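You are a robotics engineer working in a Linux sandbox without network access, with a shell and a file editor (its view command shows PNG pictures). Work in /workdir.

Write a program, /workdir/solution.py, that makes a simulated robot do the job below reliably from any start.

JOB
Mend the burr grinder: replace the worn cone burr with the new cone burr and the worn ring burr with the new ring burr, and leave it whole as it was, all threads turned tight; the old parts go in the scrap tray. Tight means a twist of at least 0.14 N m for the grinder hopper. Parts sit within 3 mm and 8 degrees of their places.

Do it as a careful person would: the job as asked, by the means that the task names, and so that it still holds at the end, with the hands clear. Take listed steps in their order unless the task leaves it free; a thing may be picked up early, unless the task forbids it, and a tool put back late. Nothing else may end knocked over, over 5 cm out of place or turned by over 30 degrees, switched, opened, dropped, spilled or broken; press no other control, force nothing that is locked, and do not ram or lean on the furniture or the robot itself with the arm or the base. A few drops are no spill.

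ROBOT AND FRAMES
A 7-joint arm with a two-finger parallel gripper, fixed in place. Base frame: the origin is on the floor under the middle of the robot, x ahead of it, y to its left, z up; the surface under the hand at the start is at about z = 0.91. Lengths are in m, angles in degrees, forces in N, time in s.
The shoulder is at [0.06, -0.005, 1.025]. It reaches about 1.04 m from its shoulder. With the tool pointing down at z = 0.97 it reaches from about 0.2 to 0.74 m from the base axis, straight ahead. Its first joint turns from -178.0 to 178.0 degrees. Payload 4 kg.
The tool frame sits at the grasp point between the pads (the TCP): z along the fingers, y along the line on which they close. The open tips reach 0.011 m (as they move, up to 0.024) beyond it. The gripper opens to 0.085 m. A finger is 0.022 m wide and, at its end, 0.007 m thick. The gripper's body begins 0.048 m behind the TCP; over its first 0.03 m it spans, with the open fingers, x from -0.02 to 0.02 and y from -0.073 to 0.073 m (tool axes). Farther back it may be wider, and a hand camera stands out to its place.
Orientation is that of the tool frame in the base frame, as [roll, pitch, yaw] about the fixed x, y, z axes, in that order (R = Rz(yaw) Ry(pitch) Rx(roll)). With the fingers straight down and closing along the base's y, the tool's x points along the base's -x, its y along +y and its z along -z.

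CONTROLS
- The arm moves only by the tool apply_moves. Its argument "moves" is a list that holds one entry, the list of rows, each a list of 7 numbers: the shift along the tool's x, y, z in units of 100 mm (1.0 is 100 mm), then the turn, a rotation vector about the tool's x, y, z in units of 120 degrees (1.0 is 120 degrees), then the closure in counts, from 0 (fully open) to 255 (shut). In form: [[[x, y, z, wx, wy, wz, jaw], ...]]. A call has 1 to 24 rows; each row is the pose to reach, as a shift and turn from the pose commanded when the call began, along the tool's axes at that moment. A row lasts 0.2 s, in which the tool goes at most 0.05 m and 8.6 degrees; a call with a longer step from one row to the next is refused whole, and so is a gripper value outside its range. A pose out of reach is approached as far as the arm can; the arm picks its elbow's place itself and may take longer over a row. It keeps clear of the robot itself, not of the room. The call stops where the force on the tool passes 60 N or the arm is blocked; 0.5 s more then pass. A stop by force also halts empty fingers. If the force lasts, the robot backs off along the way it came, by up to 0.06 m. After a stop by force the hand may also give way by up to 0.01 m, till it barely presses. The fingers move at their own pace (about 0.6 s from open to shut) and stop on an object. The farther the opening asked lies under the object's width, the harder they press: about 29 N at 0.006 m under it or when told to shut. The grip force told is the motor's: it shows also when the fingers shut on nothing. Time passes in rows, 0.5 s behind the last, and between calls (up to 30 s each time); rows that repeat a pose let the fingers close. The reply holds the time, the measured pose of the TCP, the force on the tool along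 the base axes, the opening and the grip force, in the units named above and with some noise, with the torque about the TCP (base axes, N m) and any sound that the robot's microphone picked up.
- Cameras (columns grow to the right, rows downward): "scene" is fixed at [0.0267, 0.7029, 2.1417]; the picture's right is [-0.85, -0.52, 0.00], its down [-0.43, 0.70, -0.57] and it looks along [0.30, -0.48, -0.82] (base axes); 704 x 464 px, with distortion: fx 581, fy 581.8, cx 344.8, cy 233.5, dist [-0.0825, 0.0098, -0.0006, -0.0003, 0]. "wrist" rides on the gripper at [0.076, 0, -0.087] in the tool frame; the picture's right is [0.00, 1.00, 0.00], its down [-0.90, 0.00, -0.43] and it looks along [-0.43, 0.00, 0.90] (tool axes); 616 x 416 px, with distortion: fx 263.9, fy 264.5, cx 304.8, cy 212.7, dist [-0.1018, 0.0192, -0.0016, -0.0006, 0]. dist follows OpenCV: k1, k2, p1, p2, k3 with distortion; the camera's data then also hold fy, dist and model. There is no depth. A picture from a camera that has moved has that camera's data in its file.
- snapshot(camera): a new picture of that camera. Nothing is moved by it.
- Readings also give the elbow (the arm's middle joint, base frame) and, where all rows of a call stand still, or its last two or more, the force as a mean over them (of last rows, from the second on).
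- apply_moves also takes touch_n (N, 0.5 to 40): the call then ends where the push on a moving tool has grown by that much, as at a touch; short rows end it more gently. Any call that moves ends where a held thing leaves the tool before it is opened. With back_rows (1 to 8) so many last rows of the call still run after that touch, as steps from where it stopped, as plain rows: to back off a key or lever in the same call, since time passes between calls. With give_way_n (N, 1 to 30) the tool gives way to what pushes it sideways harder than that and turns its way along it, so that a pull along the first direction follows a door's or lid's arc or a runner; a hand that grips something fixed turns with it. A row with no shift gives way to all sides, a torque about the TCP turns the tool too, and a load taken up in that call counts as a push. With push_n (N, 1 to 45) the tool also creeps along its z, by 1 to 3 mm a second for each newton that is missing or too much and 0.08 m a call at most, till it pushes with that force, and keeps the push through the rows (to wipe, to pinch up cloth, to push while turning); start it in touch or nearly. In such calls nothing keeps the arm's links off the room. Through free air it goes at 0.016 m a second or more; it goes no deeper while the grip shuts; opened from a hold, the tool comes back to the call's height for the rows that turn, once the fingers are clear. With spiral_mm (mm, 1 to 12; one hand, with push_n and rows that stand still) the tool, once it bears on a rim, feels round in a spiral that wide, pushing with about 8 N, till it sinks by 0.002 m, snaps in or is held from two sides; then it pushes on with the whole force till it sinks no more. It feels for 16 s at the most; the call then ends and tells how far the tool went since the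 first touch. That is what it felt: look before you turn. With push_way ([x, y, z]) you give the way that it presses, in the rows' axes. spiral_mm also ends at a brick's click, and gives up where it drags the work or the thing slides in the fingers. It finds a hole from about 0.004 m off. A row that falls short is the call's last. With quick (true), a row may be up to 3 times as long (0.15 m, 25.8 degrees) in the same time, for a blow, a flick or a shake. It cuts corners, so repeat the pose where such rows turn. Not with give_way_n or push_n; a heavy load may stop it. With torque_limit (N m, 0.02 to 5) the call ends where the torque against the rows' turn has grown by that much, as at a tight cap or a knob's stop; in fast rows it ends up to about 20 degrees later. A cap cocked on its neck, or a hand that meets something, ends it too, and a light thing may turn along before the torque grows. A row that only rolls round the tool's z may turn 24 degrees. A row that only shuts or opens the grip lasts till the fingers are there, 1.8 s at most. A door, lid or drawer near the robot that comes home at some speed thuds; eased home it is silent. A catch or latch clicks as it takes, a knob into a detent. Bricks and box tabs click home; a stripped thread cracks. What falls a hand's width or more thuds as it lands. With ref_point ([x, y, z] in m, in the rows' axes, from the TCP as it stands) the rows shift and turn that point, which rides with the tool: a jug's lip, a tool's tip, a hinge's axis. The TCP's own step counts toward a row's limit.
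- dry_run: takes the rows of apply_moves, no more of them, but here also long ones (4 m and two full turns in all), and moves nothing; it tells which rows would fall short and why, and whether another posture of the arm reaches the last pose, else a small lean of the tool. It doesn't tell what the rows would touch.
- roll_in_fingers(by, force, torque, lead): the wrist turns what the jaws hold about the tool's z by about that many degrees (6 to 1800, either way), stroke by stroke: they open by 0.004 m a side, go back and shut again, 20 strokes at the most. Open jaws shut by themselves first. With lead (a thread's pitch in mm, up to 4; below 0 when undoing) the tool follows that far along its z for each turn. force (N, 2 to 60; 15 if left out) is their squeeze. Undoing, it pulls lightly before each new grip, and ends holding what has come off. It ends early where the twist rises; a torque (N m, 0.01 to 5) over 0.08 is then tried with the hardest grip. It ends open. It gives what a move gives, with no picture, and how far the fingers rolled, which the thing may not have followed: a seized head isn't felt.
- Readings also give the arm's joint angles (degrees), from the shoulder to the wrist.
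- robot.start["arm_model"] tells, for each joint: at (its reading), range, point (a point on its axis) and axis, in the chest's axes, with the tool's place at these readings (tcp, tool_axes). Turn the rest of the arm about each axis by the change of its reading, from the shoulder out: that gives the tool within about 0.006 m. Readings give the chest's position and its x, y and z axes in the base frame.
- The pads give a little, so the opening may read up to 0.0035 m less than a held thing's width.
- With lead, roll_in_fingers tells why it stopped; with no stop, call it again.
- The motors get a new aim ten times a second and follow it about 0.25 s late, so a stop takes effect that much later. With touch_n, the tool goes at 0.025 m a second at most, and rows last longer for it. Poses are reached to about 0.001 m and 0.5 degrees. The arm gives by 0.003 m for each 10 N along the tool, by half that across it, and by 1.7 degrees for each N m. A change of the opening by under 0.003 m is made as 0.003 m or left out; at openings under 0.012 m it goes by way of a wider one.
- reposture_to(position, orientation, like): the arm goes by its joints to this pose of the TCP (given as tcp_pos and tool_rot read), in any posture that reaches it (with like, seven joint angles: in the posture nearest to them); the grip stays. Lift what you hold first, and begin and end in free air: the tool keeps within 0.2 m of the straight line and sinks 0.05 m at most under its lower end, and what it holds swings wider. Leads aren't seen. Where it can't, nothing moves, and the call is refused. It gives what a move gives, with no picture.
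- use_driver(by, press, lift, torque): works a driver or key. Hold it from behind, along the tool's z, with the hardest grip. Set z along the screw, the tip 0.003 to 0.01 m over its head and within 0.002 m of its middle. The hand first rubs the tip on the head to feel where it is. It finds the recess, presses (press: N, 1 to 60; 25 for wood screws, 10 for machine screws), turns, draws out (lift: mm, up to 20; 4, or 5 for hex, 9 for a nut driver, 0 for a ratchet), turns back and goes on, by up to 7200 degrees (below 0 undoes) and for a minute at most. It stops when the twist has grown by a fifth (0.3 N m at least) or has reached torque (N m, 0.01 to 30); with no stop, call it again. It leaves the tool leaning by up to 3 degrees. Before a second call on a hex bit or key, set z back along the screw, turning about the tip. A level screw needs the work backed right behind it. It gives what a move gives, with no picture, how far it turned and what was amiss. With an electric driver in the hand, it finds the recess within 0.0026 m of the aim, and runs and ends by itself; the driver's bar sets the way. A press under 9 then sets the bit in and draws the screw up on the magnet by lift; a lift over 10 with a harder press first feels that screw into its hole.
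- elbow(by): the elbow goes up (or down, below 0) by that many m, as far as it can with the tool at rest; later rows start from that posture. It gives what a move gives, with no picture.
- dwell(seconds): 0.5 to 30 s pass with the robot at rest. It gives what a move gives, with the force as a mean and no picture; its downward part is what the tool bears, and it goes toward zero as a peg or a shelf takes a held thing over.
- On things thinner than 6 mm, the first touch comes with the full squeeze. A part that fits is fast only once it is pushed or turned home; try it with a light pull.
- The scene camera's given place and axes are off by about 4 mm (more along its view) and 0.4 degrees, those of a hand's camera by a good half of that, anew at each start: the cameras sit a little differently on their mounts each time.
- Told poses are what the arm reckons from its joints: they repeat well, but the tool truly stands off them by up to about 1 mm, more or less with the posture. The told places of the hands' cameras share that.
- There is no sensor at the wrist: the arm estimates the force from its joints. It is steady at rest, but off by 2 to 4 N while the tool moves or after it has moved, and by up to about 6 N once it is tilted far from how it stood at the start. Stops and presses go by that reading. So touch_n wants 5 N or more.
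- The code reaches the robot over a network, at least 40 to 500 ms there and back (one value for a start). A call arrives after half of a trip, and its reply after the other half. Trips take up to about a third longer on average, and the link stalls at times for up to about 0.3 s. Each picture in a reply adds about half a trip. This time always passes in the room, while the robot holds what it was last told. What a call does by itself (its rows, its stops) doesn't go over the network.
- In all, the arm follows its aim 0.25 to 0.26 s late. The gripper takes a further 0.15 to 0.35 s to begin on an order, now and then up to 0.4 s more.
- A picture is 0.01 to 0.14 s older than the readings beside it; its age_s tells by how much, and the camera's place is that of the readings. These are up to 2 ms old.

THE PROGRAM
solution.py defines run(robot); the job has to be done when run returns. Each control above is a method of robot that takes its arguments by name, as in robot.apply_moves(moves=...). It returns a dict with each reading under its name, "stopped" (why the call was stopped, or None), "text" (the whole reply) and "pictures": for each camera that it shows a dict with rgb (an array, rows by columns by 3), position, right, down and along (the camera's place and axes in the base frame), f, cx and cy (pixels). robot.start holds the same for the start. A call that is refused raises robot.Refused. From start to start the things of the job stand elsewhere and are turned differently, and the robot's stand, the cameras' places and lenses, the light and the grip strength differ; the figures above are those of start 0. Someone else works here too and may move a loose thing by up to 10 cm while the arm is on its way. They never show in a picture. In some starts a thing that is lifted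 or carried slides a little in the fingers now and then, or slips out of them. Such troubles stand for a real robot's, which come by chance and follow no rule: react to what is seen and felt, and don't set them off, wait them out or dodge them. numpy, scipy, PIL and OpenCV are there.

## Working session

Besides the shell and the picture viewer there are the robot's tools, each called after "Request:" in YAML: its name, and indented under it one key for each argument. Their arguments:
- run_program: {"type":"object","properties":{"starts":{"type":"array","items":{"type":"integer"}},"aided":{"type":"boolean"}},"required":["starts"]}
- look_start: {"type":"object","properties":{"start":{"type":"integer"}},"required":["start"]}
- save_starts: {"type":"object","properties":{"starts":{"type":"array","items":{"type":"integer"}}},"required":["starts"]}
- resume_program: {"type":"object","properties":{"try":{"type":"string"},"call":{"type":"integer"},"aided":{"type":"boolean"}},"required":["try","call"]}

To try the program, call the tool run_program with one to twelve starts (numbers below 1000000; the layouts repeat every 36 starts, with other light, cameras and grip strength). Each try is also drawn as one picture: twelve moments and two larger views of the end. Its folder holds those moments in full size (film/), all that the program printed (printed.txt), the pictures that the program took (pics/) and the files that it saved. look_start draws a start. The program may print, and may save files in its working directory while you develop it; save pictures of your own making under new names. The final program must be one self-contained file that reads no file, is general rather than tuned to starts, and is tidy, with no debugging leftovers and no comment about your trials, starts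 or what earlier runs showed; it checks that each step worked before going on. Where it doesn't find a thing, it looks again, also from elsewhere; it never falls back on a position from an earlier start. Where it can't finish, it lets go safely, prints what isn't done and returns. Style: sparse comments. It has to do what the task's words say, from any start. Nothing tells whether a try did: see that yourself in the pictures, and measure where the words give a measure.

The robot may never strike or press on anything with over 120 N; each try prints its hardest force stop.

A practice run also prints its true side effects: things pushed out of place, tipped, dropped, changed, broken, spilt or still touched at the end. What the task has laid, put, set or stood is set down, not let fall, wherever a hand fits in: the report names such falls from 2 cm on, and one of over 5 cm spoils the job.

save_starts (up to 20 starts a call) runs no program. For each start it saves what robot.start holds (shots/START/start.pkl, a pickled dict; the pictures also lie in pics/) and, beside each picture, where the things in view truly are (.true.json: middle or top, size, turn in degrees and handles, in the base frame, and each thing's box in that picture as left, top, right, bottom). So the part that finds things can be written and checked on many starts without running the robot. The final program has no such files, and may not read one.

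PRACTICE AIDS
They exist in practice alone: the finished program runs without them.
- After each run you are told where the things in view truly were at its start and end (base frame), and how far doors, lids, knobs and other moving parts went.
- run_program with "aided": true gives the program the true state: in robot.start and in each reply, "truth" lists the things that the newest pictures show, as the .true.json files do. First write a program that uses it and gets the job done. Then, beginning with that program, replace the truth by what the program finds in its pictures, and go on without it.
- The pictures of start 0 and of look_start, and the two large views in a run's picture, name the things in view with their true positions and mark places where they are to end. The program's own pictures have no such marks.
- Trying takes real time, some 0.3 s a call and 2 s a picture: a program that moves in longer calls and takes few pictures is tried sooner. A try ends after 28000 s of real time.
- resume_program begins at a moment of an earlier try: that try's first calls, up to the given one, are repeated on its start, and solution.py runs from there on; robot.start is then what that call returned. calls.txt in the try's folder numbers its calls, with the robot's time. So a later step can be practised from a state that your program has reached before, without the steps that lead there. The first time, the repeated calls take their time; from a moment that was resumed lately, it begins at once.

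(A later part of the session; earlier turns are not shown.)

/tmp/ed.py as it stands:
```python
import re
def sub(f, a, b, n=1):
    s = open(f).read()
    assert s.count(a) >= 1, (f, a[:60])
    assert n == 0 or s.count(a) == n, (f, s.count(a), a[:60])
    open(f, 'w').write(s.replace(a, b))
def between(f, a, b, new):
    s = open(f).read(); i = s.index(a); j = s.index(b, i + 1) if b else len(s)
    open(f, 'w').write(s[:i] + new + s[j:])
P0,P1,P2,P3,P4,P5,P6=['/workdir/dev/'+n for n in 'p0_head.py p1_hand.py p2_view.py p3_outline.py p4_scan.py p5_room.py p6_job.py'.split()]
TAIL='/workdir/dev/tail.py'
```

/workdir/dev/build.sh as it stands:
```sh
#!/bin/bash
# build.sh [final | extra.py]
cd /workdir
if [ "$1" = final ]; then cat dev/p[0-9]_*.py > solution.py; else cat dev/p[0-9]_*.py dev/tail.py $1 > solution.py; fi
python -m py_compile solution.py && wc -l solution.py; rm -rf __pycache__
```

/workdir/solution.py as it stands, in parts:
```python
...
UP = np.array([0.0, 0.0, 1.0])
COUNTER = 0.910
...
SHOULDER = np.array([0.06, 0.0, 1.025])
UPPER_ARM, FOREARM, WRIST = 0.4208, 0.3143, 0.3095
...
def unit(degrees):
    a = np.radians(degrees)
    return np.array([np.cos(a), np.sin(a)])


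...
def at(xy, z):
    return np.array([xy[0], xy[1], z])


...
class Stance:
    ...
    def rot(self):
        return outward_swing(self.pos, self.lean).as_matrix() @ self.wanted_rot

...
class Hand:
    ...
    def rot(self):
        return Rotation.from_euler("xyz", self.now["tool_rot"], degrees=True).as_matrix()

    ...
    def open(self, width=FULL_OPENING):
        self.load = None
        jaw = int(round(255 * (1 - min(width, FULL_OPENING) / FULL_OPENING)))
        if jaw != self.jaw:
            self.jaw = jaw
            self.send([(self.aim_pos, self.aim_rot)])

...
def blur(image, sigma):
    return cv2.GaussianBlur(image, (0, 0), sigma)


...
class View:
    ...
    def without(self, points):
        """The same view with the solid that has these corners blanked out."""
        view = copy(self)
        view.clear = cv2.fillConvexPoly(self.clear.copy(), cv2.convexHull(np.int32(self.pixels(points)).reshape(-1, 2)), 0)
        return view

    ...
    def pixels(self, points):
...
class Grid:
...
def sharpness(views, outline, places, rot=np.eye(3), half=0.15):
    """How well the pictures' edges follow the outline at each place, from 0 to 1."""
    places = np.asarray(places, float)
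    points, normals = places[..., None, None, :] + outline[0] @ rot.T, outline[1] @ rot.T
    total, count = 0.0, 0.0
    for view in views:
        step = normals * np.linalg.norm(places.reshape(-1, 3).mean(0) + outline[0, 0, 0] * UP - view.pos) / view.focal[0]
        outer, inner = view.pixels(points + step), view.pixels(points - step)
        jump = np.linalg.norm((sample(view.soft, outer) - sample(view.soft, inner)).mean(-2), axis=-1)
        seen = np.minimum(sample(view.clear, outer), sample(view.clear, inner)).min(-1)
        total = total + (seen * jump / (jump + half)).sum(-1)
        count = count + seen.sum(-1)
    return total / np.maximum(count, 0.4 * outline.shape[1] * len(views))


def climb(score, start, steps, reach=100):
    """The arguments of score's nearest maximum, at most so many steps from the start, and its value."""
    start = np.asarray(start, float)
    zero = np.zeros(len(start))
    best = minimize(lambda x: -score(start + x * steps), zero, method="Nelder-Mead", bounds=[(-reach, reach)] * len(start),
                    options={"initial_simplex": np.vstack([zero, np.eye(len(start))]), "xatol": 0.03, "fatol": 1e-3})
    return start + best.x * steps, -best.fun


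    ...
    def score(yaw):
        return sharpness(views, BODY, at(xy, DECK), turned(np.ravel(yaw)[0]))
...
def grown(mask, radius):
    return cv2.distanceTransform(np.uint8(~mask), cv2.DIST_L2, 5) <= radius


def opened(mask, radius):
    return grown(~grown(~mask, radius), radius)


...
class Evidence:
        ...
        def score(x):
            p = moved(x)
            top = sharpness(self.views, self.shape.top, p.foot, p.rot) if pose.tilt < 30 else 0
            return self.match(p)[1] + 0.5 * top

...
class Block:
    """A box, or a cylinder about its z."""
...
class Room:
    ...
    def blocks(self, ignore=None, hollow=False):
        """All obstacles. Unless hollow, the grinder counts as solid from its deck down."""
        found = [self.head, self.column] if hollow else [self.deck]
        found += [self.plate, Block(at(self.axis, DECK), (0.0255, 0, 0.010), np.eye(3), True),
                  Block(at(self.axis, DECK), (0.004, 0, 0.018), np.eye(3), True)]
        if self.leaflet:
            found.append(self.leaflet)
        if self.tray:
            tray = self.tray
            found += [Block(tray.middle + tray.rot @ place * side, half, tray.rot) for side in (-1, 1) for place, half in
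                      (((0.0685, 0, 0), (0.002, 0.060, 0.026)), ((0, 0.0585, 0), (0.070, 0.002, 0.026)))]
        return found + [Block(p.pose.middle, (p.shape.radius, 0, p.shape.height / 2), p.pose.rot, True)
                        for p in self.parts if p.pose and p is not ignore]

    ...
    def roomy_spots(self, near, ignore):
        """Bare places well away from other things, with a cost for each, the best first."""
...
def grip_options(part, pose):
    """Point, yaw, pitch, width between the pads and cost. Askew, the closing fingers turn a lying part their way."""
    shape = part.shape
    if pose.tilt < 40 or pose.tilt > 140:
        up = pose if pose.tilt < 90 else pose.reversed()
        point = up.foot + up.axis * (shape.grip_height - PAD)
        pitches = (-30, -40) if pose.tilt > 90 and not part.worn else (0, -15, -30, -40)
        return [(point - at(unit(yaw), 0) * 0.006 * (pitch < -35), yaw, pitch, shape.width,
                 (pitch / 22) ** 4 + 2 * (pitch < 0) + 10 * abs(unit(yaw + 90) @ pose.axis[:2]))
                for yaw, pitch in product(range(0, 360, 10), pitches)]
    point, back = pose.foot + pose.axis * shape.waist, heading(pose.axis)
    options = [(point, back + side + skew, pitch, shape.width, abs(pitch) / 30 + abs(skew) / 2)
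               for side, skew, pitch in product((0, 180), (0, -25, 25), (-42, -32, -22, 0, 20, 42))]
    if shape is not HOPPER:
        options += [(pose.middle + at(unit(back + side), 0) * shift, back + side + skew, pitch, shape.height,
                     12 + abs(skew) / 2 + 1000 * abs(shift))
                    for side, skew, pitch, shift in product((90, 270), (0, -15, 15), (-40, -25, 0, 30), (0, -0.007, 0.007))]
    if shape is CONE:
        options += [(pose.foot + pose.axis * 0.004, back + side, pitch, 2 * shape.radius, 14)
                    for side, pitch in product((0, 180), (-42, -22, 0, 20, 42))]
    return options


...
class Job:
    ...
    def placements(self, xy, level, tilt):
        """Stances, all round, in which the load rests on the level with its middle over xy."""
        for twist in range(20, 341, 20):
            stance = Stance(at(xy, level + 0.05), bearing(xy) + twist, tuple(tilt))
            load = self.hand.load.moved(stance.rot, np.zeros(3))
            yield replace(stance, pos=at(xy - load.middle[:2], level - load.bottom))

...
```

```bash
cd /workdir && cat runs/040_start231/printed.txt | tail -20; grep -n -i "DROP\|put_in_tray\|lower\|take:\|SOUND\|set_aside" runs/040_start231/trace.txt | cut -c1-170 | head -90
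```

```text
The grinder is mended.
570 calls !! MOVED scrap tray [0.455, 0.151, 0.924] -36.0 -> [0.453, 0.148, 0.924] -36.0
21:  47  162.4   set_aside
24:  53  175.9     lower: True G[19.6, -153.2] z962.1 twist 180 tilt [0.0, -0.0] w58.8 miss 0.1
25:  55  178.6     set_aside: G[18.8, -153.3] z1017.4 twist 180 tilt [0.0, -0.0] w74.8
26:  55  178.6 put_in_tray worn ring burr
31:  71  208.6     take: G[0.4, -0.1] z1094.2 twist 176 tilt [0, 0] w43.6 lean 0.0 load [-0.3, 0.0, 34.2]
33:  74  214.8   !! DROP worn ring burr G[-33.0, -83.2] z1118.5 twist 176 tilt [0, 0] w56.0
34:  74  214.8   !! Mishap in cross: dropped on purpose
36:  75  216.2 put_in_tray worn ring burr
52: 102  290.1     take: G[-63.6, -107.6] z1001.1 twist 90 tilt [0, -25] w26.0 lean 0.0 load [5.8, 13.0, 10.7]
56: 106  300.9   lower: True G[-128.4, -142.0] z949.6 twist 301 tilt [0, 0] w26.0 miss 3.0
57: 108  303.7 put_in_tray worn cone burr
60: 115  314.9     take: G[0.2, 0.5] z1110.1 twist 176 tilt [0, 0] w14.0 lean 0.0 load [0.0, 0.0, 50.1]
61: 117  318.1   !! SOUND thud
62: 118  320.9   !! DROP worn cone burr G[-39.2, -94.3] z1109.0 twist 176 tilt [0, 0] w25.6
63: 118  320.9   !! Mishap in cross: dropped on purpose
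65: 119  322.3 put_in_tray worn cone burr
81: 145  396.1     take: G[-74.4, -114.3] z983.6 twist 239 tilt [0, 30] w46.8 lean 0.0 load [1.9, 22.0, 22.8]
85: 149  405.1   lower: True G[-122.4, -195.1] z950.7 twist 120 tilt [0, 0] w46.8 miss 2.0
102: 187  486.9     take: G[-82.3, 99.5] z959.7 twist 63 tilt [0, 0] w14.0 lean 0.0 load [-0.3, 0.0, 49.7]
103: 189  491.7   !! SOUND thud
104: 190  494.5   !! DROP new cone burr G[-51.4, 69.3] z1135.3 twist 63 tilt [0, 0] w25.6
105: 190  494.5   !! Mishap in cross: dropped on purpose
124: 226  582.5     take: G[-89.3, 118.4] z938.0 twist 297 tilt [0, -22] w14.0 lean 0.0 load [32.8, 0.0, 3.1]
125: 226  582.5   set_aside
128: 231  595.6     lower: True G[-212.3, 220.7] z938.1 twist 221 tilt [0, -22] w14.0 miss 0.1
129: 233  598.3     set_aside: G[-207.3, 241.2] z989.1 twist 219 tilt [0, -22] w30.0
138: 251  643.5     take: G[-214.7, 209.2] z937.4 twist 224 tilt [0, 42] w14.0 lean 0.0 load [21.5, 0.0, 38.7]
139: 251  643.5   set_aside
142: 256  653.5     lower: True G[-208.2, 227.7] z959.2 twist 180 tilt [0.0, -38.0] w14.0 miss 2.0
143: 258  656.2     set_aside: G[-180.5, 248.1] z1002.4 twist 180 tilt [0.0, -38.0] w30.0
152: 276  697.9     take: G[-210.9, 225.6] z960.4 twist 179 tilt [0, 0] w13.6 lean 0.0 load [0.1, 0.0, 50.4]
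153: 279  703.9   !! DROP new cone burr G[-121.3, 169.2] z1014.9 twist 179 tilt [0, 0] w26.0
154: 279  703.9   !! Mishap in cross: dropped on purpose
172: 315  779.5     take: G[-189.5, 218.2] z959.7 twist 182 tilt [0, 0] w14.0 lean 0.0 load [0.1, 0.0, 49.7]
194: 363  865.3     take: G[-198.7, 87.5] z944.0 twist 180 tilt [0, 0] w43.2 lean 0.0 load [0.1, 0.0, 34.0]
195: 365  870.0   !! DROP new ring burr G[-198.9, 87.0] z999.2 twist 180 tilt [0, 0] w55.6
196: 365  870.0   !! Mishap in cross: dropped on purpose
208: 393  925.7     take: G[-197.9, 87.6] z943.9 twist 180 tilt [0, 0] w43.2 lean 0.0 load [-0.3, 0.0, 33.9]
228: 431  989.4     take: G[20.3, -154.5] z961.9 twist 182 tilt [0, 0] w58.8 lean 0.0 load [-0.0, 0.0, 51.9]
229: 433  993.0   !! SOUND thud
230: 434  995.7   !! DROP hopper G[15.6, -74.6] z1176.6 twist 182 tilt [0, 0] w70.8
231: 434  995.7   !! Mishap in cross: dropped on purpose
255: 494 1120.7     take: G[9.4, -230.2] z951.9 twist 116 tilt [0, 0] w58.0 lean 0.0 load [-44.9, 0.0, 11.5]
256: 494 1120.7   set_aside
259: 499 1130.4     lower: True G[23.3, -191.2] z952.0 twist 160 tilt [0, 0] w58.0 miss 0.3
260: 501 1133.1     set_aside: G[23.5, -191.7] z1007.0 twist 160 tilt [0, 0] w74.4
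269: 519 1172.0     take: G[30.2, -190.2] z950.4 twist 160 tilt [0, -22] w59.2 lean 0.0 load [-42.1, 0.0, 28.8]
270: 519 1172.0   set_aside
273: 524 1181.7     lower: True G[12.7, -168.4] z968.8 twist 180 tilt [0.0, 51.0] w59.2 miss -0.6
274: 526 1184.4     set_aside: G[-28.6, -153.6] z1002.9 twist 180 tilt [0.0, 51.0] w75.2
282: 544 1222.3     take: G[-1.6, -162.9] z962.6 twist 184 tilt [0, 0] w58.0 lean 0.0 load [-0.6, 0.0, 52.6]
```

```bash
cd /workdir && cp -r dev/p?_*.py /tmp/ && mkdir -p dev/bak5 && cp dev/p?_*.py dev/bak5/ && awk 'length>120{print FILENAME": "FNR": "length": "$0}' dev/p?_*.py; python -m pyflakes solution.py 2>&1 | head; python - <<'E'
import ast,re
src=open('solution.py').read()
t=ast.parse(src)
names=set()
for n in ast.walk(t):
    if isinstance(n,(ast.FunctionDef,ast.ClassDef)): names.add(n.name)
    if isinstance(n,ast.Name) and isinstance(n.ctx,ast.Store): names.add(n.id)
    if isinstance(n,ast.Attribute) and isinstance(n.ctx,ast.Store): names.add(n.attr)
    if isinstance(n,ast.alias): names.add(n.asname or n.name)
    if isinstance(n,ast.arg): names.add(n.arg)
print([n for n in names if len(re.findall(r'\b'+re.escape(n)+r'\b',src))<2])
# per function unused args/locals
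for f in ast.walk(t):
    if isinstance(f,ast.FunctionDef):
        st={n.id for n in ast.walk(f) if isinstance(n,ast.Name) and isinstance(n.ctx,ast.Store)}|{a.arg for a in f.args.args}
        ld={n.id for n in ast.walk(f) if isinstance(n,ast.Name) and isinstance(n.ctx,ast.Load)}
        u=st-ld-{'_','self','cls'}
        if u: print(f.name,u)
E
grep -n '#' solution.py | grep -v -- '-----'
```

```text
dev/p1_hand.py: 106: 124:     camera = [(0.080, 0, -0.096, 0.023), (0.052, 0, -0.116, 0.016)] + [(0.056, y, -0.150, 0.02) for y in (-0.032, 0, 0.032)]
dev/p1_hand.py: 167: 122:         if "measured one" in stopped or np.linalg.norm(shift) > 0.002 or np.linalg.norm(turn) > (0.6 if stopped else 1.2):
dev/p2_view.py: 36: 123:         view.clear = cv2.fillConvexPoly(self.clear.copy(), cv2.convexHull(np.int32(self.pixels(points)).reshape(-1, 2)), 0)
dev/p2_view.py: 129: 121:             pairs.append([(views[k], (np.array(p) - views[k].pos) @ views[k].rot.T) for k, p in ((i, here), (j, there))])
dev/p3_outline.py: 33: 121:         step = normals * np.linalg.norm(places.reshape(-1, 3).mean(0) + outline[0, 0, 0] * UP - view.pos) / view.focal[0]
dev/p3_outline.py: 46: 123:     best = minimize(lambda x: -score(start + x * steps), zero, method="Nelder-Mead", bounds=[(-reach, reach)] * len(start),
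dev/p4_scan.py: 246: 123:             glare = grown(opened((light > 0.45) | (log.min(2) > np.log(245)), 12 * mm), 12 * mm) & (blur(light, 1.5) > 0.1)
dev/p5_room.py: 214: 121:             found += [Block(tray.middle + tray.rot @ place * side, half, tray.rot) for side in (-1, 1) for place, half in
dev/p5_room.py: 301: 124:                     for side, skew, pitch, shift in product((90, 270), (0, -15, 15), (-40, -25, 0, 30), (0, -0.007, 0.007))]
dev/p6_job.py: 108: 125:         joints = [SHOULDER, np.array(hand.now["elbow"]), hand.pos - WRIST * hand.rot[:, 2], hand.pos - 0.06 * hand.rot[:, 2]]
dev/p6_job.py: 286: 121:                        for xy, cost in room.roomy_spots(hand.pos, part) for stance in self.placements(xy, COUNTER, tilt)]
python3.13: No module named pyflakes
['run']
239:            # The tool lands round about the commanded pose, so a running mean recovers that.
1144:        # No wall runs through the counter that was seen, just in front of it, behind the grinder or by the robot.
1369:        load = hand.load and hand.load.moved(np.eye(3), UP * 0.007)  # it may have slid down in the fingers
1787:        # The hexagon has play: turn against one side of it, then back to the middle.
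```

```bash
cd /workdir && cat > /tmp/t1.py <<'E'
exec(open('/tmp/ed.py').read())
sub(P1,'''    camera = [(0.080, 0, -0.096, 0.023), (0.052, 0, -0.116, 0.016)] + [(0.056, y, -0.150, 0.02) for y in (-0.032, 0, 0.032)]
''','''    camera = [(0.080, 0, -0.096, 0.023), (0.052, 0, -0.116, 0.016)]
    camera += [(0.056, y, -0.150, 0.02) for y in (-0.032, 0, 0.032)]
''')
sub(P1,'''        if "measured one" in stopped or np.linalg.norm(shift) > 0.002 or np.linalg.norm(turn) > (0.6 if stopped else 1.2):
''','''        astray = np.linalg.norm(shift) > 0.002 or np.linalg.norm(turn) > (0.6 if stopped else 1.2)
        if astray or "measured one" in stopped:
''')
sub(P2,'''        view = copy(self)
        view.clear = cv2.fillConvexPoly(self.clear.copy(), cv2.convexHull(np.int32(self.pixels(points)).reshape(-1, 2)), 0)
''','''        view, hull = copy(self), cv2.convexHull(np.int32(self.pixels(points)).reshape(-1, 2))
        view.clear = cv2.fillConvexPoly(self.clear.copy(), hull, 0)
''')
sub(P2,'''            pairs.append([(views[k], (np.array(p) - views[k].pos) @ views[k].rot.T) for k, p in ((i, here), (j, there))])
''','''            pairs.append([(v, (np.array(p) - v.pos) @ v.rot.T) for v, p in ((views[i], here), (views[j], there))])
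''')
sub(P3,'''    total, count = 0.0, 0.0
    for view in views:
        step = normals * np.linalg.norm(places.reshape(-1, 3).mean(0) + outline[0, 0, 0] * UP - view.pos) / view.focal[0]
''','''    middle, total, count = places.reshape(-1, 3).mean(0) + outline[0, 0, 0] * UP, 0.0, 0.0
    for view in views:
        step = normals * np.linalg.norm(middle - view.pos) / view.focal[0]
''')
sub(P3,'''    zero = np.zeros(len(start))
    best = minimize(lambda x: -score(start + x * steps), zero, method="Nelder-Mead", bounds=[(-reach, reach)] * len(start),
''','''    zero, bounds = np.zeros(len(start)), [(-reach, reach)] * len(start)
    best = minimize(lambda x: -score(start + x * steps), zero, method="Nelder-Mead", bounds=bounds,
''')
sub(P4,'''            glare = grown(opened((light > 0.45) | (log.min(2) > np.log(245)), 12 * mm), 12 * mm) & (blur(light, 1.5) > 0.1)
''','''            bright = (light > 0.45) | (log.min(2) > np.log(245))
            glare = grown(opened(bright, 12 * mm), 12 * mm) & (blur(light, 1.5) > 0.1)
''')
sub(P5,'''            tray = self.tray
            found += [Block(tray.middle + tray.rot @ place * side, half, tray.rot) for side in (-1, 1) for place, half in
                      (((0.0685, 0, 0), (0.002, 0.060, 0.026)), ((0, 0.0585, 0), (0.070, 0.002, 0.026)))]
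''','''            tray, rims = self.tray, (((0.0685, 0, 0), (0.002, 0.060, 0.026)), ((0, 0.0585, 0), (0.070, 0.002, 0.026)))
            found += [Block(tray.middle + tray.rot @ place * side, half, tray.rot)
                      for side in (-1, 1) for place, half in rims]
''')
sub(P5,'''        options += [(pose.middle + at(unit(back + side), 0) * shift, back + side + skew, pitch, shape.height,
                     12 + abs(skew) / 2 + 1000 * abs(shift))
                    for side, skew, pitch, shift in product((90, 270), (0, -15, 15), (-40, -25, 0, 30), (0, -0.007, 0.007))]
''','''        by_the_ends = product((90, 270), (0, -15, 15), (-40, -25, 0, 30), (0, -0.007, 0.007))
        options += [(pose.middle + at(unit(back + side), 0) * shift, back + side + skew, pitch, shape.height,
                     12 + abs(skew) / 2 + 1000 * abs(shift)) for side, skew, pitch, shift in by_the_ends]
''')
sub(P6,'''        joints = [SHOULDER, np.array(hand.now["elbow"]), hand.pos - WRIST * hand.rot[:, 2], hand.pos - 0.06 * hand.rot[:, 2]]
''','''        joints = [SHOULDER, np.array(hand.now["elbow"])] + [hand.pos - back * hand.rot[:, 2] for back in (WRIST, 0.06)]
''')
sub(P6,'''                       for xy, cost in room.roomy_spots(hand.pos, part) for stance in self.placements(xy, COUNTER, tilt)]
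''','''                       for xy, cost in room.roomy_spots(hand.pos, part)
                       for stance in self.placements(xy, COUNTER, tilt)]
''')
E
python /tmp/t1.py && dev/build.sh final && awk 'length>120' solution.py | wc -l && export OMP_NUM_THREADS=1 OPENBLAS_NUM_THREADS=1 && timeout 500 python dev/grip.py 031_226:108:wc 2>&1 | tail -8
```

```text
1895 solution.py
0
031_226:108:wc G [  2. -73.] axis 84 yaw 0.5 axis [0.55 0.1 ] {'scrap tray': ([0.538, -0.059, 0.924], [0.14, 0.12, 0.028], -96.0), 'grinder leaflet': ([0.78, 0.073, 1.043], [0.42, 0.193, 0.265], -91.0)}
   cost 17 G[  3. -80.] z973 twist 88 tilt (0, -40) lean 0 w14 open 38  gap 7.0 block 1 sphere 0
   cost 17 G[  0. -80.] z973 twist 78 tilt (0, -40) lean 0 w14 open 38  gap 3.5 block 1 sphere 2
   cost 18 G[  5. -80.] z973 twist 98 tilt (0, -40) lean 0 w14 open 38  gap 3.0 block 1 sphere 0
   cost 28 G[  3. -73.] z974 twist 87 tilt (0, -30) lean 0 w14 open 38  gap 1.2 block 1 sphere 0
   cost 32 G[  3. -80.] z973 twist 88 tilt (0, -40) lean 0 w14 open 27  gap 6.3 block 1 sphere 2
   cost 32 G[  0. -80.] z973 twist 78 tilt (0, -40) lean 0 w14 open 27  gap 3.3 block 1 sphere 2
```

Request:
run_program:
  starts: [100,101,102,103,104,105,106,107,108,109,110,111]

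```text
start 100: the program ran to its end; ended at 601 s after 231 calls; force stops 0; side effects: none; picture: runs/041_start100/film.png
truly, at the start (base frame, m): new cone burr middle [0.304, 0.078, 0.932], turned 50.0 degrees; new ring burr middle [0.263, 0.27, 0.923], turned 180.0 degrees; grinder hopper middle [0.45, 0.0, 1.099], turned -90.0 degrees; scrap tray top [0.438, -0.18, 0.914], turned -72.0 degrees; burr grinder middle [0.438, 0.0, 0.994], turned -90.0 degrees; spares pad middle [0.38, 0.2, 0.912], turned -90.0 degrees; scrap tray middle [0.438, -0.18, 0.924], turned -72.0 degrees; grinder leaflet middle [0.658, -0.025, 1.043], turned -87.0 degrees
truly, at the end (base frame, m): new cone burr middle [0.45, 0.0, 1.082], turned 90.0 degrees; new ring burr middle [0.45, 0.0, 1.073], turned 89.0 degrees; grinder hopper middle [0.45, 0.0, 1.099], turned -146.0 degrees; worn cone burr middle [0.445, -0.21, 0.936], turned 22.0 degrees; worn ring burr middle [0.426, -0.151, 0.927], turned -152.0 degrees; scrap tray top [0.438, -0.18, 0.914], turned -72.0 degrees; burr grinder middle [0.438, 0.0, 0.994], turned -90.0 degrees; grinder leaflet middle [0.658, -0.025, 1.043], turned -87.0 degrees; scrap tray middle [0.438, -0.18, 0.924], turned -72.0 degrees; spares pad middle [0.38, 0.2, 0.912], turned -90.0 degrees
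The grinder is mended.

start 101: the program ran to its end; ended at 1090 s after 499 calls; force stops 0; side effects: none; picture: runs/041_start101/film.png
truly, at the start (base frame, m): new cone burr middle [0.495, 0.232, 0.932], turned -17.0 degrees; new ring burr middle [0.267, 0.107, 0.923], turned -134.0 degrees; grinder hopper middle [0.451, 0.098, 1.099], turned -67.0 degrees; worn cone burr middle [0.451, 0.099, 1.082], turned -91.0 degrees; worn ring burr middle [0.451, 0.099, 1.073], turned -91.0 degrees; scrap tray top [0.414, -0.077, 0.914], turned -110.0 degrees; burr grinder middle [0.438, 0.099, 0.994], turned -91.0 degrees; grinder leaflet middle [0.643, 0.077, 1.043], turned -93.0 degrees; scrap tray middle [0.414, -0.077, 0.924], turned -110.0 degrees; spares pad middle [0.38, 0.3, 0.912], turned -90.0 degrees
truly, at the end (base frame, m): new cone burr middle [0.451, 0.099, 1.082], turned -151.0 degrees; new ring burr middle [0.45, 0.098, 1.073], turned -92.0 degrees; grinder hopper middle [0.451, 0.098, 1.099], turned -124.0 degrees; worn cone burr middle [0.425, -0.05, 0.936], turned 151.0 degrees; worn ring burr middle [0.402, -0.107, 0.927], turned -38.0 degrees; scrap tray top [0.414, -0.077, 0.914], turned -110.0 degrees; burr grinder middle [0.438, 0.099, 0.994], turned -91.0 degrees; grinder leaflet middle [0.646, 0.077, 1.043], turned -93.0 degrees; scrap tray middle [0.414, -0.077, 0.924], turned -110.0 degrees; spares pad middle [0.38, 0.3, 0.912], turned -90.0 degrees
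truly, parts that move: tap spout turns from 0 (shut) to 60 (open) degrees: 0 at the start, 0 to 0 on the way, 0 at the end; tap lever turns from 0 (shut) to 40 (open) degrees: 0 at the start, 0 to 0 on the way, 0 at the end; sink unit cupboard door turns from 0 (shut) to 94 (open) degrees: 0 at the start, 0 to 0 on the way, 0 at the end
The grinder is mended.

start 102: the program ran to its end; ended at 673 s after 290 calls; force stops 0; side effects: none; picture: runs/041_start102/film.png
truly, at the start (base frame, m): new cone burr middle [0.493, 0.329, 0.932], turned -87.0 degrees; new ring burr middle [0.309, 0.153, 0.923], turned -131.0 degrees; grinder hopper middle [0.45, 0.05, 1.099], turned -90.0 degrees; scrap tray top [0.392, -0.118, 0.914], turned -85.0 degrees; scrap tray middle [0.392, -0.118, 0.924], turned -85.0 degrees; burr grinder middle [0.438, 0.05, 0.994], turned -90.0 degrees; grinder leaflet middle [0.669, 0.072, 1.043], turned -85.0 degrees
truly, at the end (base frame, m): new cone burr middle [0.45, 0.05, 1.082], turned -90.0 degrees; new ring burr middle [0.45, 0.05, 1.073], turned -92.0 degrees; grinder hopper middle [0.45, 0.05, 1.099], turned -143.0 degrees; worn cone burr middle [0.39, -0.088, 0.936], turned -175.0 degrees; worn ring burr middle [0.393, -0.151, 0.927], turned 175.0 degrees; scrap tray top [0.392, -0.118, 0.914], turned -85.0 degrees; burr grinder middle [0.437, 0.05, 0.994], turned -90.0 degrees; grinder leaflet middle [0.669, 0.072, 1.043], turned -85.0 degrees; scrap tray middle [0.392, -0.118, 0.924], turned -85.0 degrees; spares pad middle [0.385, 0.256, 0.912], turned -90.0 degrees
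truly, parts that move: tap lever turns from 0 (shut) to 40 (open) degrees: 0 at the start, 0 to 0 on the way, 0 at the end; tap spout turns from 0 (shut) to 60 (open) degrees: 0 at the start, 0 to 0 on the way, 0 at the end
The grinder is mended.

start 103: the program ran to its end; ended at 680 s after 320 calls; force stops 0; side effects: none; picture: runs/041_start103/film.png
truly, at the start (base frame, m): new cone burr middle [0.502, 0.244, 0.932], turned -127.0 degrees; new ring burr middle [0.515, 0.329, 0.923], turned 64.0 degrees; grinder hopper middle [0.45, 0.05, 1.099], turned -90.0 degrees; worn cone burr middle [0.45, 0.05, 1.082], turned -90.0 degrees; worn ring burr middle [0.45, 0.05, 1.073], turned -90.0 degrees; scrap tray top [0.461, -0.164, 0.914], turned -87.0 degrees; burr grinder middle [0.438, 0.05, 0.994], turned -90.0 degrees; grinder leaflet middle [0.66, -0.046, 1.043], turned -94.0 degrees; spares pad middle [0.38, 0.25, 0.912], turned -90.0 degrees; scrap tray middle [0.461, -0.164, 0.924], turned -87.0 degrees
truly, at the end (base frame, m): new cone burr middle [0.45, 0.05, 1.082], turned -90.0 degrees; new ring burr middle [0.45, 0.05, 1.073], turned 87.0 degrees; grinder hopper middle [0.45, 0.05, 1.099], turned 26.0 degrees; worn cone burr middle [0.463, -0.193, 0.936], turned -6.0 degrees; worn ring burr middle [0.459, -0.131, 0.927], turned -178.0 degrees; scrap tray top [0.461, -0.164, 0.914], turned -87.0 degrees; burr grinder middle [0.438, 0.05, 0.994], turned -90.0 degrees; grinder leaflet middle [0.66, -0.046, 1.043], turned -94.0 degrees; scrap tray middle [0.461, -0.164, 0.924], turned -87.0 degrees; spares pad middle [0.38, 0.25, 0.912], turned -90.0 degrees
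truly, parts that move: tap spout turns from 0 (shut) to 60 (open) degrees: 0 at the start, 0 to 0 on the way, 0 at the end; tap lever turns from 0 (shut) to 40 (open) degrees: 0 at the start, 0 to 0 on the way, 0 at the end
The grinder is mended.

start 104: the program ran to its end; ended at 526 s after 246 calls; force stops 0; side effects: none; picture: runs/041_start104/film.png
truly, at the start (base frame, m): new cone burr middle [0.689, -0.254, 0.932], turned -158.0 degrees; new ring burr middle [0.461, -0.095, 0.926], turned -2.0 degrees; grinder hopper middle [0.46, -0.318, 1.099], turned -135.0 degrees; scrap tray top [0.306, -0.455, 0.914], turned -142.0 degrees; spares pad middle [0.552, -0.127, 0.912], turned -135.0 degrees; burr grinder middle [0.451, -0.309, 0.994], turned -135.0 degrees
truly, at the end (base frame, m): new cone burr middle [0.46, -0.318, 1.082], turned -75.0 degrees; new ring burr middle [0.46, -0.318, 1.073], turned 45.0 degrees; grinder hopper middle [0.46, -0.318, 1.099], turned 162.0 degrees; worn cone burr middle [0.33, -0.434, 0.936], turned 126.0 degrees; worn ring burr middle [0.282, -0.474, 0.927], turned -40.0 degrees; scrap tray top [0.306, -0.455, 0.914], turned -142.0 degrees; burr grinder middle [0.451, -0.309, 0.994], turned -135.0 degrees; grinder leaflet middle [0.553, -0.515, 1.043], turned -142.0 degrees; scrap tray middle [0.306, -0.455, 0.924], turned -142.0 degrees; spares pad middle [0.552, -0.127, 0.912], turned -135.0 degrees
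The grinder is mended.

start 105: the program ran to its end; ended at 1398 s after 735 calls; force stops 0; side effects: none; picture: runs/041_start105/film.png
truly, at the start (base frame, m): new cone burr middle [0.285, 0.157, 0.932], turned -168.0 degrees; new ring burr middle [0.578, 0.173, 0.923], turned 121.0 degrees; grinder hopper middle [0.5, 0.0, 1.099], turned -90.0 degrees; scrap tray top [0.523, -0.169, 0.914], turned -84.0 degrees; burr grinder middle [0.488, 0.0, 0.994], turned -90.0 degrees; spares pad middle [0.43, 0.2, 0.912], turned -90.0 degrees; scrap tray middle [0.523, -0.169, 0.924], turned -84.0 degrees; grinder leaflet middle [0.731, -0.058, 1.043], turned -91.0 degrees
truly, at the end (base frame, m): new cone burr middle [0.285, 0.157, 0.932], turned -168.0 degrees; new ring burr middle [0.578, 0.173, 0.923], turned 121.0 degrees; grinder hopper middle [0.529, -0.208, 0.943], turned 92.0 degrees; worn cone burr middle [0.343, -0.149, 0.932], turned -118.0 degrees; spares pad middle [0.43, 0.2, 0.912], turned -90.0 degrees; burr grinder middle [0.487, 0.0, 0.994], turned -90.0 degrees
Stopped because the scrap tray is not in sight. Not done: put the worn cone burr in the tray; look at the empty seat; fit the new cone burr; look at the seat with the cone burr; fit the new ring burr; screw on the hopper.

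start 106: the program ran to its end; ended at 581 s after 260 calls; force stops 0; side effects: none; picture: runs/041_start106/film.png
truly, at the start (base frame, m): new cone burr middle [0.291, -0.011, 0.932], turned -136.0 degrees; new ring burr middle [0.416, 0.194, 0.927], turned -58.0 degrees; grinder hopper middle [0.5, -0.05, 1.099], turned -90.0 degrees; scrap tray top [0.502, -0.289, 0.914], turned -114.0 degrees; burr grinder middle [0.488, -0.05, 0.994], turned -90.0 degrees; spares pad middle [0.471, 0.167, 0.912], turned -92.0 degrees; scrap tray middle [0.502, -0.289, 0.924], turned -114.0 degrees; grinder leaflet middle [0.71, -0.046, 1.043], turned -92.0 degrees
truly, at the end (base frame, m): new cone burr middle [0.5, -0.05, 1.082], turned -90.0 degrees; new ring burr middle [0.5, -0.05, 1.073], turned -93.0 degrees; grinder hopper middle [0.5, -0.05, 1.099], turned -146.0 degrees; worn cone burr middle [0.49, -0.316, 0.936], turned 164.0 degrees; worn ring burr middle [0.515, -0.26, 0.927], turned 150.0 degrees; scrap tray top [0.502, -0.289, 0.914], turned -114.0 degrees; burr grinder middle [0.487, -0.05, 0.994], turned -90.0 degrees; grinder leaflet middle [0.71, -0.046, 1.043], turned -92.0 degrees; spares pad middle [0.471, 0.167, 0.912], turned -92.0 degrees; scrap tray middle [0.502, -0.289, 0.924], turned -114.0 degrees
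The grinder is mended.

start 107: the program ran to its end; ended at 1220 s after 513 calls; force stops 0; side effects: none; picture: runs/041_start107/film.png
truly, at the start (base frame, m): new cone burr middle [0.596, -0.191, 0.932], turned 66.0 degrees; new ring burr middle [0.476, -0.273, 0.926], turned -72.0 degrees; grinder hopper middle [0.389, -0.389, 1.099], turned -135.0 degrees; scrap tray top [0.199, -0.523, 0.914], turned -118.0 degrees; spares pad middle [0.433, -0.209, 0.912], turned -116.0 degrees
truly, at the end (base frame, m): new cone burr middle [0.388, -0.391, 1.082], turned 109.0 degrees; new ring burr middle [0.388, -0.391, 1.073], turned -131.0 degrees; grinder hopper middle [0.388, -0.391, 1.099], turned -104.0 degrees; worn cone burr middle [0.185, -0.552, 0.936], turned -19.0 degrees; worn ring burr middle [0.213, -0.497, 0.927], turned 148.0 degrees; scrap tray top [0.199, -0.523, 0.914], turned -118.0 degrees; burr grinder middle [0.378, -0.383, 0.994], turned -132.0 degrees; grinder leaflet middle [0.533, -0.519, 1.043], turned -140.0 degrees; spares pad middle [0.433, -0.209, 0.912], turned -116.0 degrees; scrap tray middle [0.199, -0.523, 0.924], turned -118.0 degrees
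truly, parts that move: tap spout turns from 0 (shut) to 60 (open) degrees: 0 at the start, 0 to 0 on the way, 0 at the end; tap lever turns from 0 (shut) to 40 (open) degrees: 0 at the start, 0 to 0 on the way, 0 at the end; sink unit cupboard door turns from 0 (shut) to 94 (open) degrees: 0 at the start, 0 to 0 on the way, 0 at the end
The grinder is mended.

start 108: the program ran to its end; ended at 594 s after 247 calls; force stops 0; side effects: none; picture: runs/041_start108/film.png
truly, at the start (base frame, m): new cone burr middle [0.613, 0.224, 0.932], turned 148.0 degrees; new ring burr middle [0.346, 0.291, 0.925], turned -118.0 degrees; grinder hopper middle [0.5, 0.05, 1.099], turned -90.0 degrees; scrap tray top [0.463, -0.139, 0.914], turned -113.0 degrees; scrap tray middle [0.463, -0.139, 0.924], turned -113.0 degrees; burr grinder middle [0.488, 0.05, 0.994], turned -90.0 degrees; grinder leaflet middle [0.71, -0.055, 1.043], turned -96.0 degrees
truly, at the end (base frame, m): new cone burr middle [0.5, 0.05, 1.082], turned -149.0 degrees; new ring burr middle [0.5, 0.05, 1.073], turned -88.0 degrees; grinder hopper middle [0.5, 0.05, 1.099], turned -157.0 degrees; worn cone burr middle [0.476, -0.11, 0.936], turned 145.0 degrees; worn ring burr middle [0.451, -0.166, 0.927], turned 137.0 degrees; scrap tray top [0.463, -0.139, 0.914], turned -113.0 degrees; burr grinder middle [0.488, 0.05, 0.994], turned -90.0 degrees; grinder leaflet middle [0.71, -0.055, 1.043], turned -96.0 degrees; scrap tray middle [0.463, -0.139, 0.924], turned -113.0 degrees; spares pad middle [0.43, 0.25, 0.912], turned -90.0 degrees
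truly, parts that move: tap spout turns from 0 (shut) to 60 (open) degrees: 0 at the start, 0 to 0 on the way, 0 at the end; tap lever turns from 0 (shut) to 40 (open) degrees: 0 at the start, 0 to 0 on the way, 0 at the end
The grinder is mended.

start 109: the program ran to its end; ended at 673 s after 283 calls; force stops 0; side effects: none; picture: runs/041_start109/film.png
truly, at the start (base frame, m): new cone burr middle [0.333, 0.17, 0.934], turned -159.0 degrees; new ring burr middle [0.482, 0.133, 0.926], turned 124.0 degrees; grinder hopper middle [0.45, 0.0, 1.099], turned -90.0 degrees; scrap tray top [0.376, -0.171, 0.914], turned -100.0 degrees; burr grinder middle [0.438, 0.0, 0.994], turned -90.0 degrees; scrap tray middle [0.376, -0.171, 0.924], turned -100.0 degrees; spares pad middle [0.425, 0.187, 0.912], turned -106.0 degrees; grinder leaflet middle [0.645, -0.062, 1.043], turned -85.0 degrees
truly, at the end (base frame, m): new cone burr middle [0.45, 0.0, 1.082], turned -90.0 degrees; new ring burr middle [0.45, 0.0, 1.073], turned 89.0 degrees; grinder hopper middle [0.45, 0.0, 1.099], turned -145.0 degrees; worn cone burr middle [0.38, -0.142, 0.936], turned 166.0 degrees; worn ring burr middle [0.371, -0.203, 0.927], turned 157.0 degrees; scrap tray top [0.376, -0.171, 0.914], turned -100.0 degrees; burr grinder middle [0.437, 0.0, 0.994], turned -90.0 degrees; grinder leaflet middle [0.645, -0.062, 1.043], turned -85.0 degrees; scrap tray middle [0.376, -0.171, 0.924], turned -100.0 degrees; spares pad middle [0.425, 0.187, 0.912], turned -106.0 degrees
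truly, parts that move: tap lever turns from 0 (shut) to 40 (open) degrees: 0 at the start, 0 to 0 on the way, 0 at the end; tap spout turns from 0 (shut) to 60 (open) degrees: 0 at the start, 0 to 0 on the way, 0 at the end
The grinder is mended.

start 110: the program ran to its end; ended at 562 s after 220 calls; force stops 0; side effects: none; picture: runs/041_start110/film.png
truly, at the start (base frame, m): new cone burr middle [0.472, 0.378, 0.932], turned -70.0 degrees; new ring burr middle [0.26, 0.302, 0.923], turned -85.0 degrees; grinder hopper middle [0.45, 0.1, 1.099], turned -90.0 degrees; scrap tray top [0.398, -0.137, 0.914], turned -115.0 degrees; burr grinder middle [0.438, 0.1, 0.994], turned -90.0 degrees; scrap tray middle [0.398, -0.137, 0.924], turned -115.0 degrees; grinder leaflet middle [0.659, 0.122, 1.043], turned -87.0 degrees
truly, at the end (base frame, m): new cone burr middle [0.45, 0.1, 1.082], turned -30.0 degrees; new ring burr middle [0.45, 0.1, 1.073], turned -93.0 degrees; grinder hopper middle [0.45, 0.1, 1.099], turned -148.0 degrees; worn cone burr middle [0.411, -0.109, 0.936], turned 143.0 degrees; worn ring burr middle [0.385, -0.165, 0.927], turned 153.0 degrees; scrap tray top [0.398, -0.137, 0.914], turned -115.0 degrees; burr grinder middle [0.438, 0.1, 0.994], turned -90.0 degrees; grinder leaflet middle [0.659, 0.122, 1.043], turned -87.0 degrees; spares pad middle [0.38, 0.3, 0.912], turned -90.0 degrees; scrap tray middle [0.398, -0.137, 0.924], turned -115.0 degrees
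truly, parts that move: tap spout turns from 0 (shut) to 60 (open) degrees: 0 at the start, 0 to 0 on the way, 0 at the end; tap lever turns from 0 (shut) to 40 (open) degrees: 0 at the start, 0 to 0 on the way, 0 at the end
The grinder is mended.

start 111: the program ran to its end; ended at 503 s after 227 calls; force stops 0; side effects: none; picture: runs/041_start111/film.png
truly, at the start (base frame, m): new cone burr middle [0.387, 0.207, 0.932], turned 44.0 degrees; new ring burr middle [0.499, 0.385, 0.923], turned -135.0 degrees; grinder hopper middle [0.55, 0.1, 1.099], turned -90.0 degrees; scrap tray top [0.506, -0.104, 0.914], turned -76.0 degrees; scrap tray middle [0.506, -0.104, 0.924], turned -76.0 degrees; burr grinder middle [0.538, 0.1, 0.994], turned -90.0 degrees; grinder leaflet middle [0.756, -0.016, 1.043], turned -94.0 degrees
truly, at the end (base frame, m): new cone burr middle [0.55, 0.1, 1.082], turned 91.0 degrees; new ring burr middle [0.55, 0.1, 1.073], turned -89.0 degrees; grinder hopper middle [0.55, 0.1, 1.099], turned -152.0 degrees; worn cone burr middle [0.514, -0.134, 0.936], turned 4.0 degrees; worn ring burr middle [0.499, -0.073, 0.927], turned -169.0 degrees; scrap tray top [0.506, -0.104, 0.914], turned -76.0 degrees; burr grinder middle [0.538, 0.1, 0.994], turned -90.0 degrees; grinder leaflet middle [0.756, -0.016, 1.043], turned -94.0 degrees; scrap tray middle [0.506, -0.104, 0.924], turned -76.0 degrees; spares pad middle [0.48, 0.3, 0.912], turned -90.0 degrees
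truly, parts that move: tap spout turns from 0 (shut) to 60 (open) degrees: 0 at the start, 0 to 0 on the way, 0 at the end; tap lever turns from 0 (shut) to 40 (open) degrees: 0 at the start, 0 to 0 on the way, 0 at the end
The grinder is mended.
```

View /workdir/runs/041_start105/film.png

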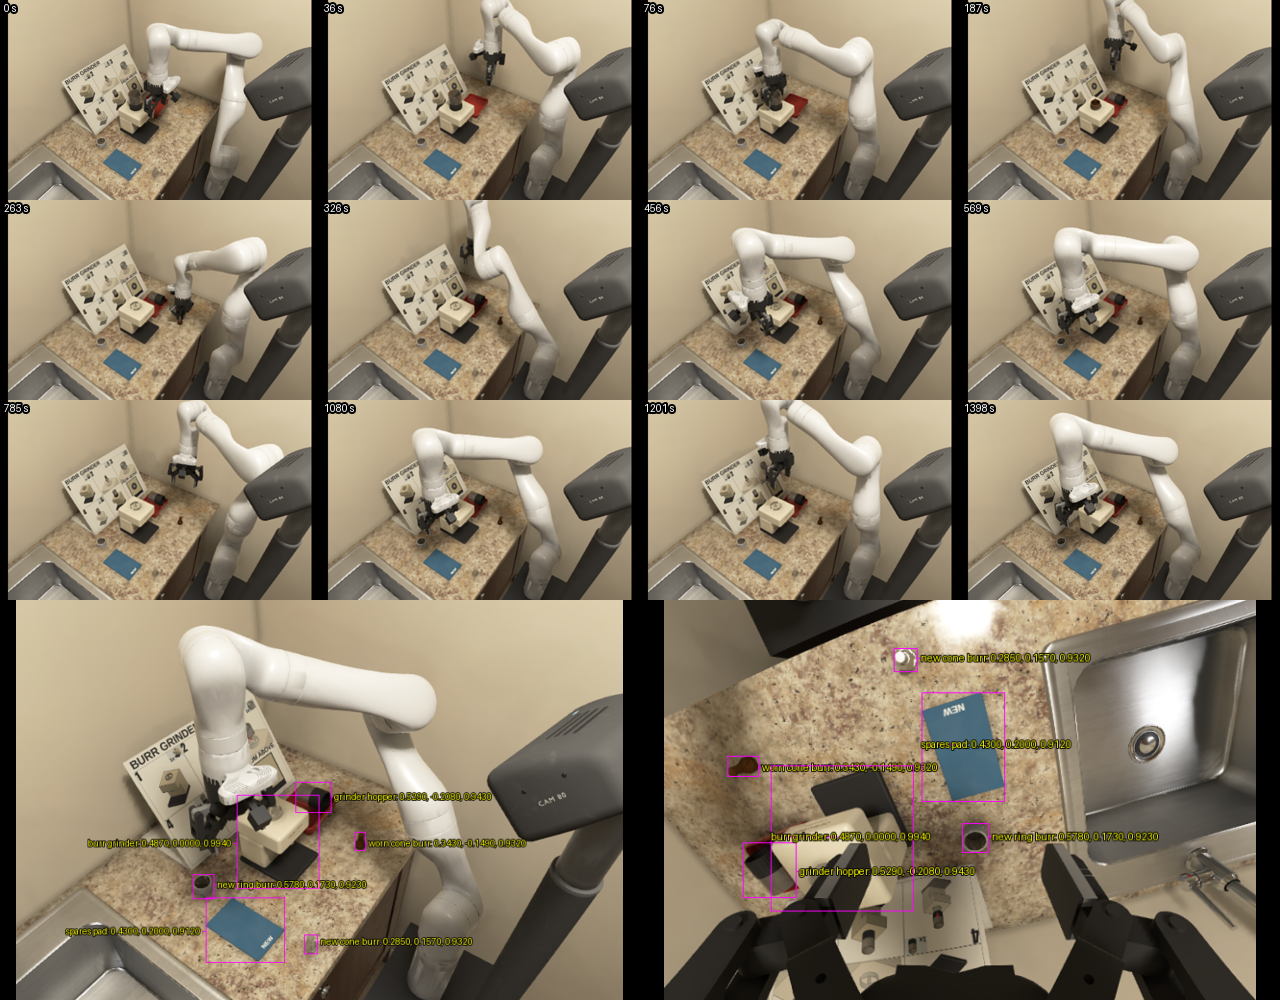

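```bash
cd /workdir && ls runs/041_start105 && sed -n 1,140p runs/041_start105/calls.txt | cut -c1-150
```

```text
calls.txt
film
film.png
pics
printed.txt
solution.py
1 1.2 s apply_moves
2 2.1 s apply_moves
3 10.0 s reposture_to
4 10.8 s apply_moves
5 10.8 s snapshot
6 15.4 s apply_moves
7 15.4 s snapshot
8 18.5 s apply_moves
9 18.5 s snapshot
10 21.5 s apply_moves
11 21.6 s snapshot
12 24.6 s apply_moves
13 24.7 s snapshot
14 29.1 s apply_moves
15 30.1 s apply_moves
16 30.4 s snapshot
17 33.4 s apply_moves
18 33.4 s snapshot
19 36.5 s apply_moves
20 36.5 s snapshot
21 39.5 s apply_moves
22 39.6 s snapshot
23 51.8 s apply_moves
24 51.9 s snapshot
25 54.9 s apply_moves
26 55.0 s snapshot
27 58.0 s apply_moves
28 58.0 s snapshot
29 61.0 s apply_moves
30 61.1 s snapshot
31 71.1 s apply_moves
32 74.1 s apply_moves
33 74.8 s apply_moves
34 75.6 s apply_moves
35 76.4 s apply_moves
36 77.2 s apply_moves
37 103.0 s roll_in_fingers
38 104.6 s apply_moves
39 106.8 s apply_moves
40 107.6 s apply_moves
41 134.7 s roll_in_fingers
42 135.9 s apply_moves
43 138.1 s apply_moves
44 149.0 s roll_in_fingers
45 149.2 s dry_run
46 150.6 s apply_moves
47 155.2 s apply_moves
48 156.4 s apply_moves
49 157.7 s apply_moves
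50 159.5 s apply_moves
51 161.5 s apply_moves
52 161.6 s snapshot
53 164.6 s apply_moves
54 164.7 s snapshot
55 167.7 s apply_moves
56 167.7 s snapshot
57 170.8 s apply_moves
58 171.1 s snapshot
59 186.7 s apply_moves
60 187.9 s apply_moves
61 188.0 s snapshot
62 191.0 s apply_moves
63 191.1 s snapshot
64 194.1 s apply_moves
65 194.2 s snapshot
66 197.2 s apply_moves
67 197.2 s snapshot
68 208.2 s apply_moves
69 210.3 s apply_moves
70 212.4 s elbow
71 212.5 s snapshot
72 215.5 s apply_moves
73 215.6 s snapshot
74 218.6 s apply_moves
75 218.7 s snapshot
76 221.7 s apply_moves
77 221.8 s snapshot
78 222.9 s dry_run
79 224.3 s apply_moves
80 228.7 s apply_moves
81 229.4 s apply_moves
82 231.0 s apply_moves
83 232.7 s apply_moves
84 234.0 s apply_moves
85 237.2 s apply_moves
86 237.3 s snapshot
87 240.4 s apply_moves
88 241.6 s apply_moves
89 242.8 s apply_moves
90 243.0 s dry_run
91 244.3 s apply_moves
92 246.1 s apply_moves
93 248.9 s apply_moves
94 249.7 s apply_moves
95 251.2 s apply_moves
96 252.6 s apply_moves
97 253.7 s apply_moves
98 256.6 s apply_moves
99 256.6 s snapshot
100 257.4 s apply_moves
101 257.6 s dry_run
102 259.6 s apply_moves
103 260.9 s apply_moves
104 263.4 s apply_moves
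105 264.6 s apply_moves
106 265.8 s apply_moves
107 267.8 s apply_moves
108 269.1 s apply_moves
109 273.3 s apply_moves
110 274.5 s apply_moves
111 274.6 s snapshot
112 277.7 s apply_moves
113 277.8 s snapshot
114 280.8 s apply_moves
115 280.8 s snapshot
116 283.9 s apply_moves
117 283.9 s snapshot
118 292.8 s apply_moves
119 294.0 s apply_moves
120 294.1 s snapshot
121 297.2 s apply_moves
122 297.3 s snapshot
123 300.3 s apply_moves
124 300.4 s snapshot
125 303.5 s apply_moves
126 303.6 s snapshot
127 306.3 s apply_moves
128 306.4 s snapshot
129 309.4 s apply_moves
130 309.5 s snapshot
131 312.5 s apply_moves
132 312.8 s snapshot
133 315.8 s apply_moves
134 315.9 s snapshot
135 319.4 s apply_moves
136 319.5 s snapshot
137 322.5 s apply_moves
138 322.6 s snapshot
139 325.7 s apply_moves
140 325.8 s snapshot
```

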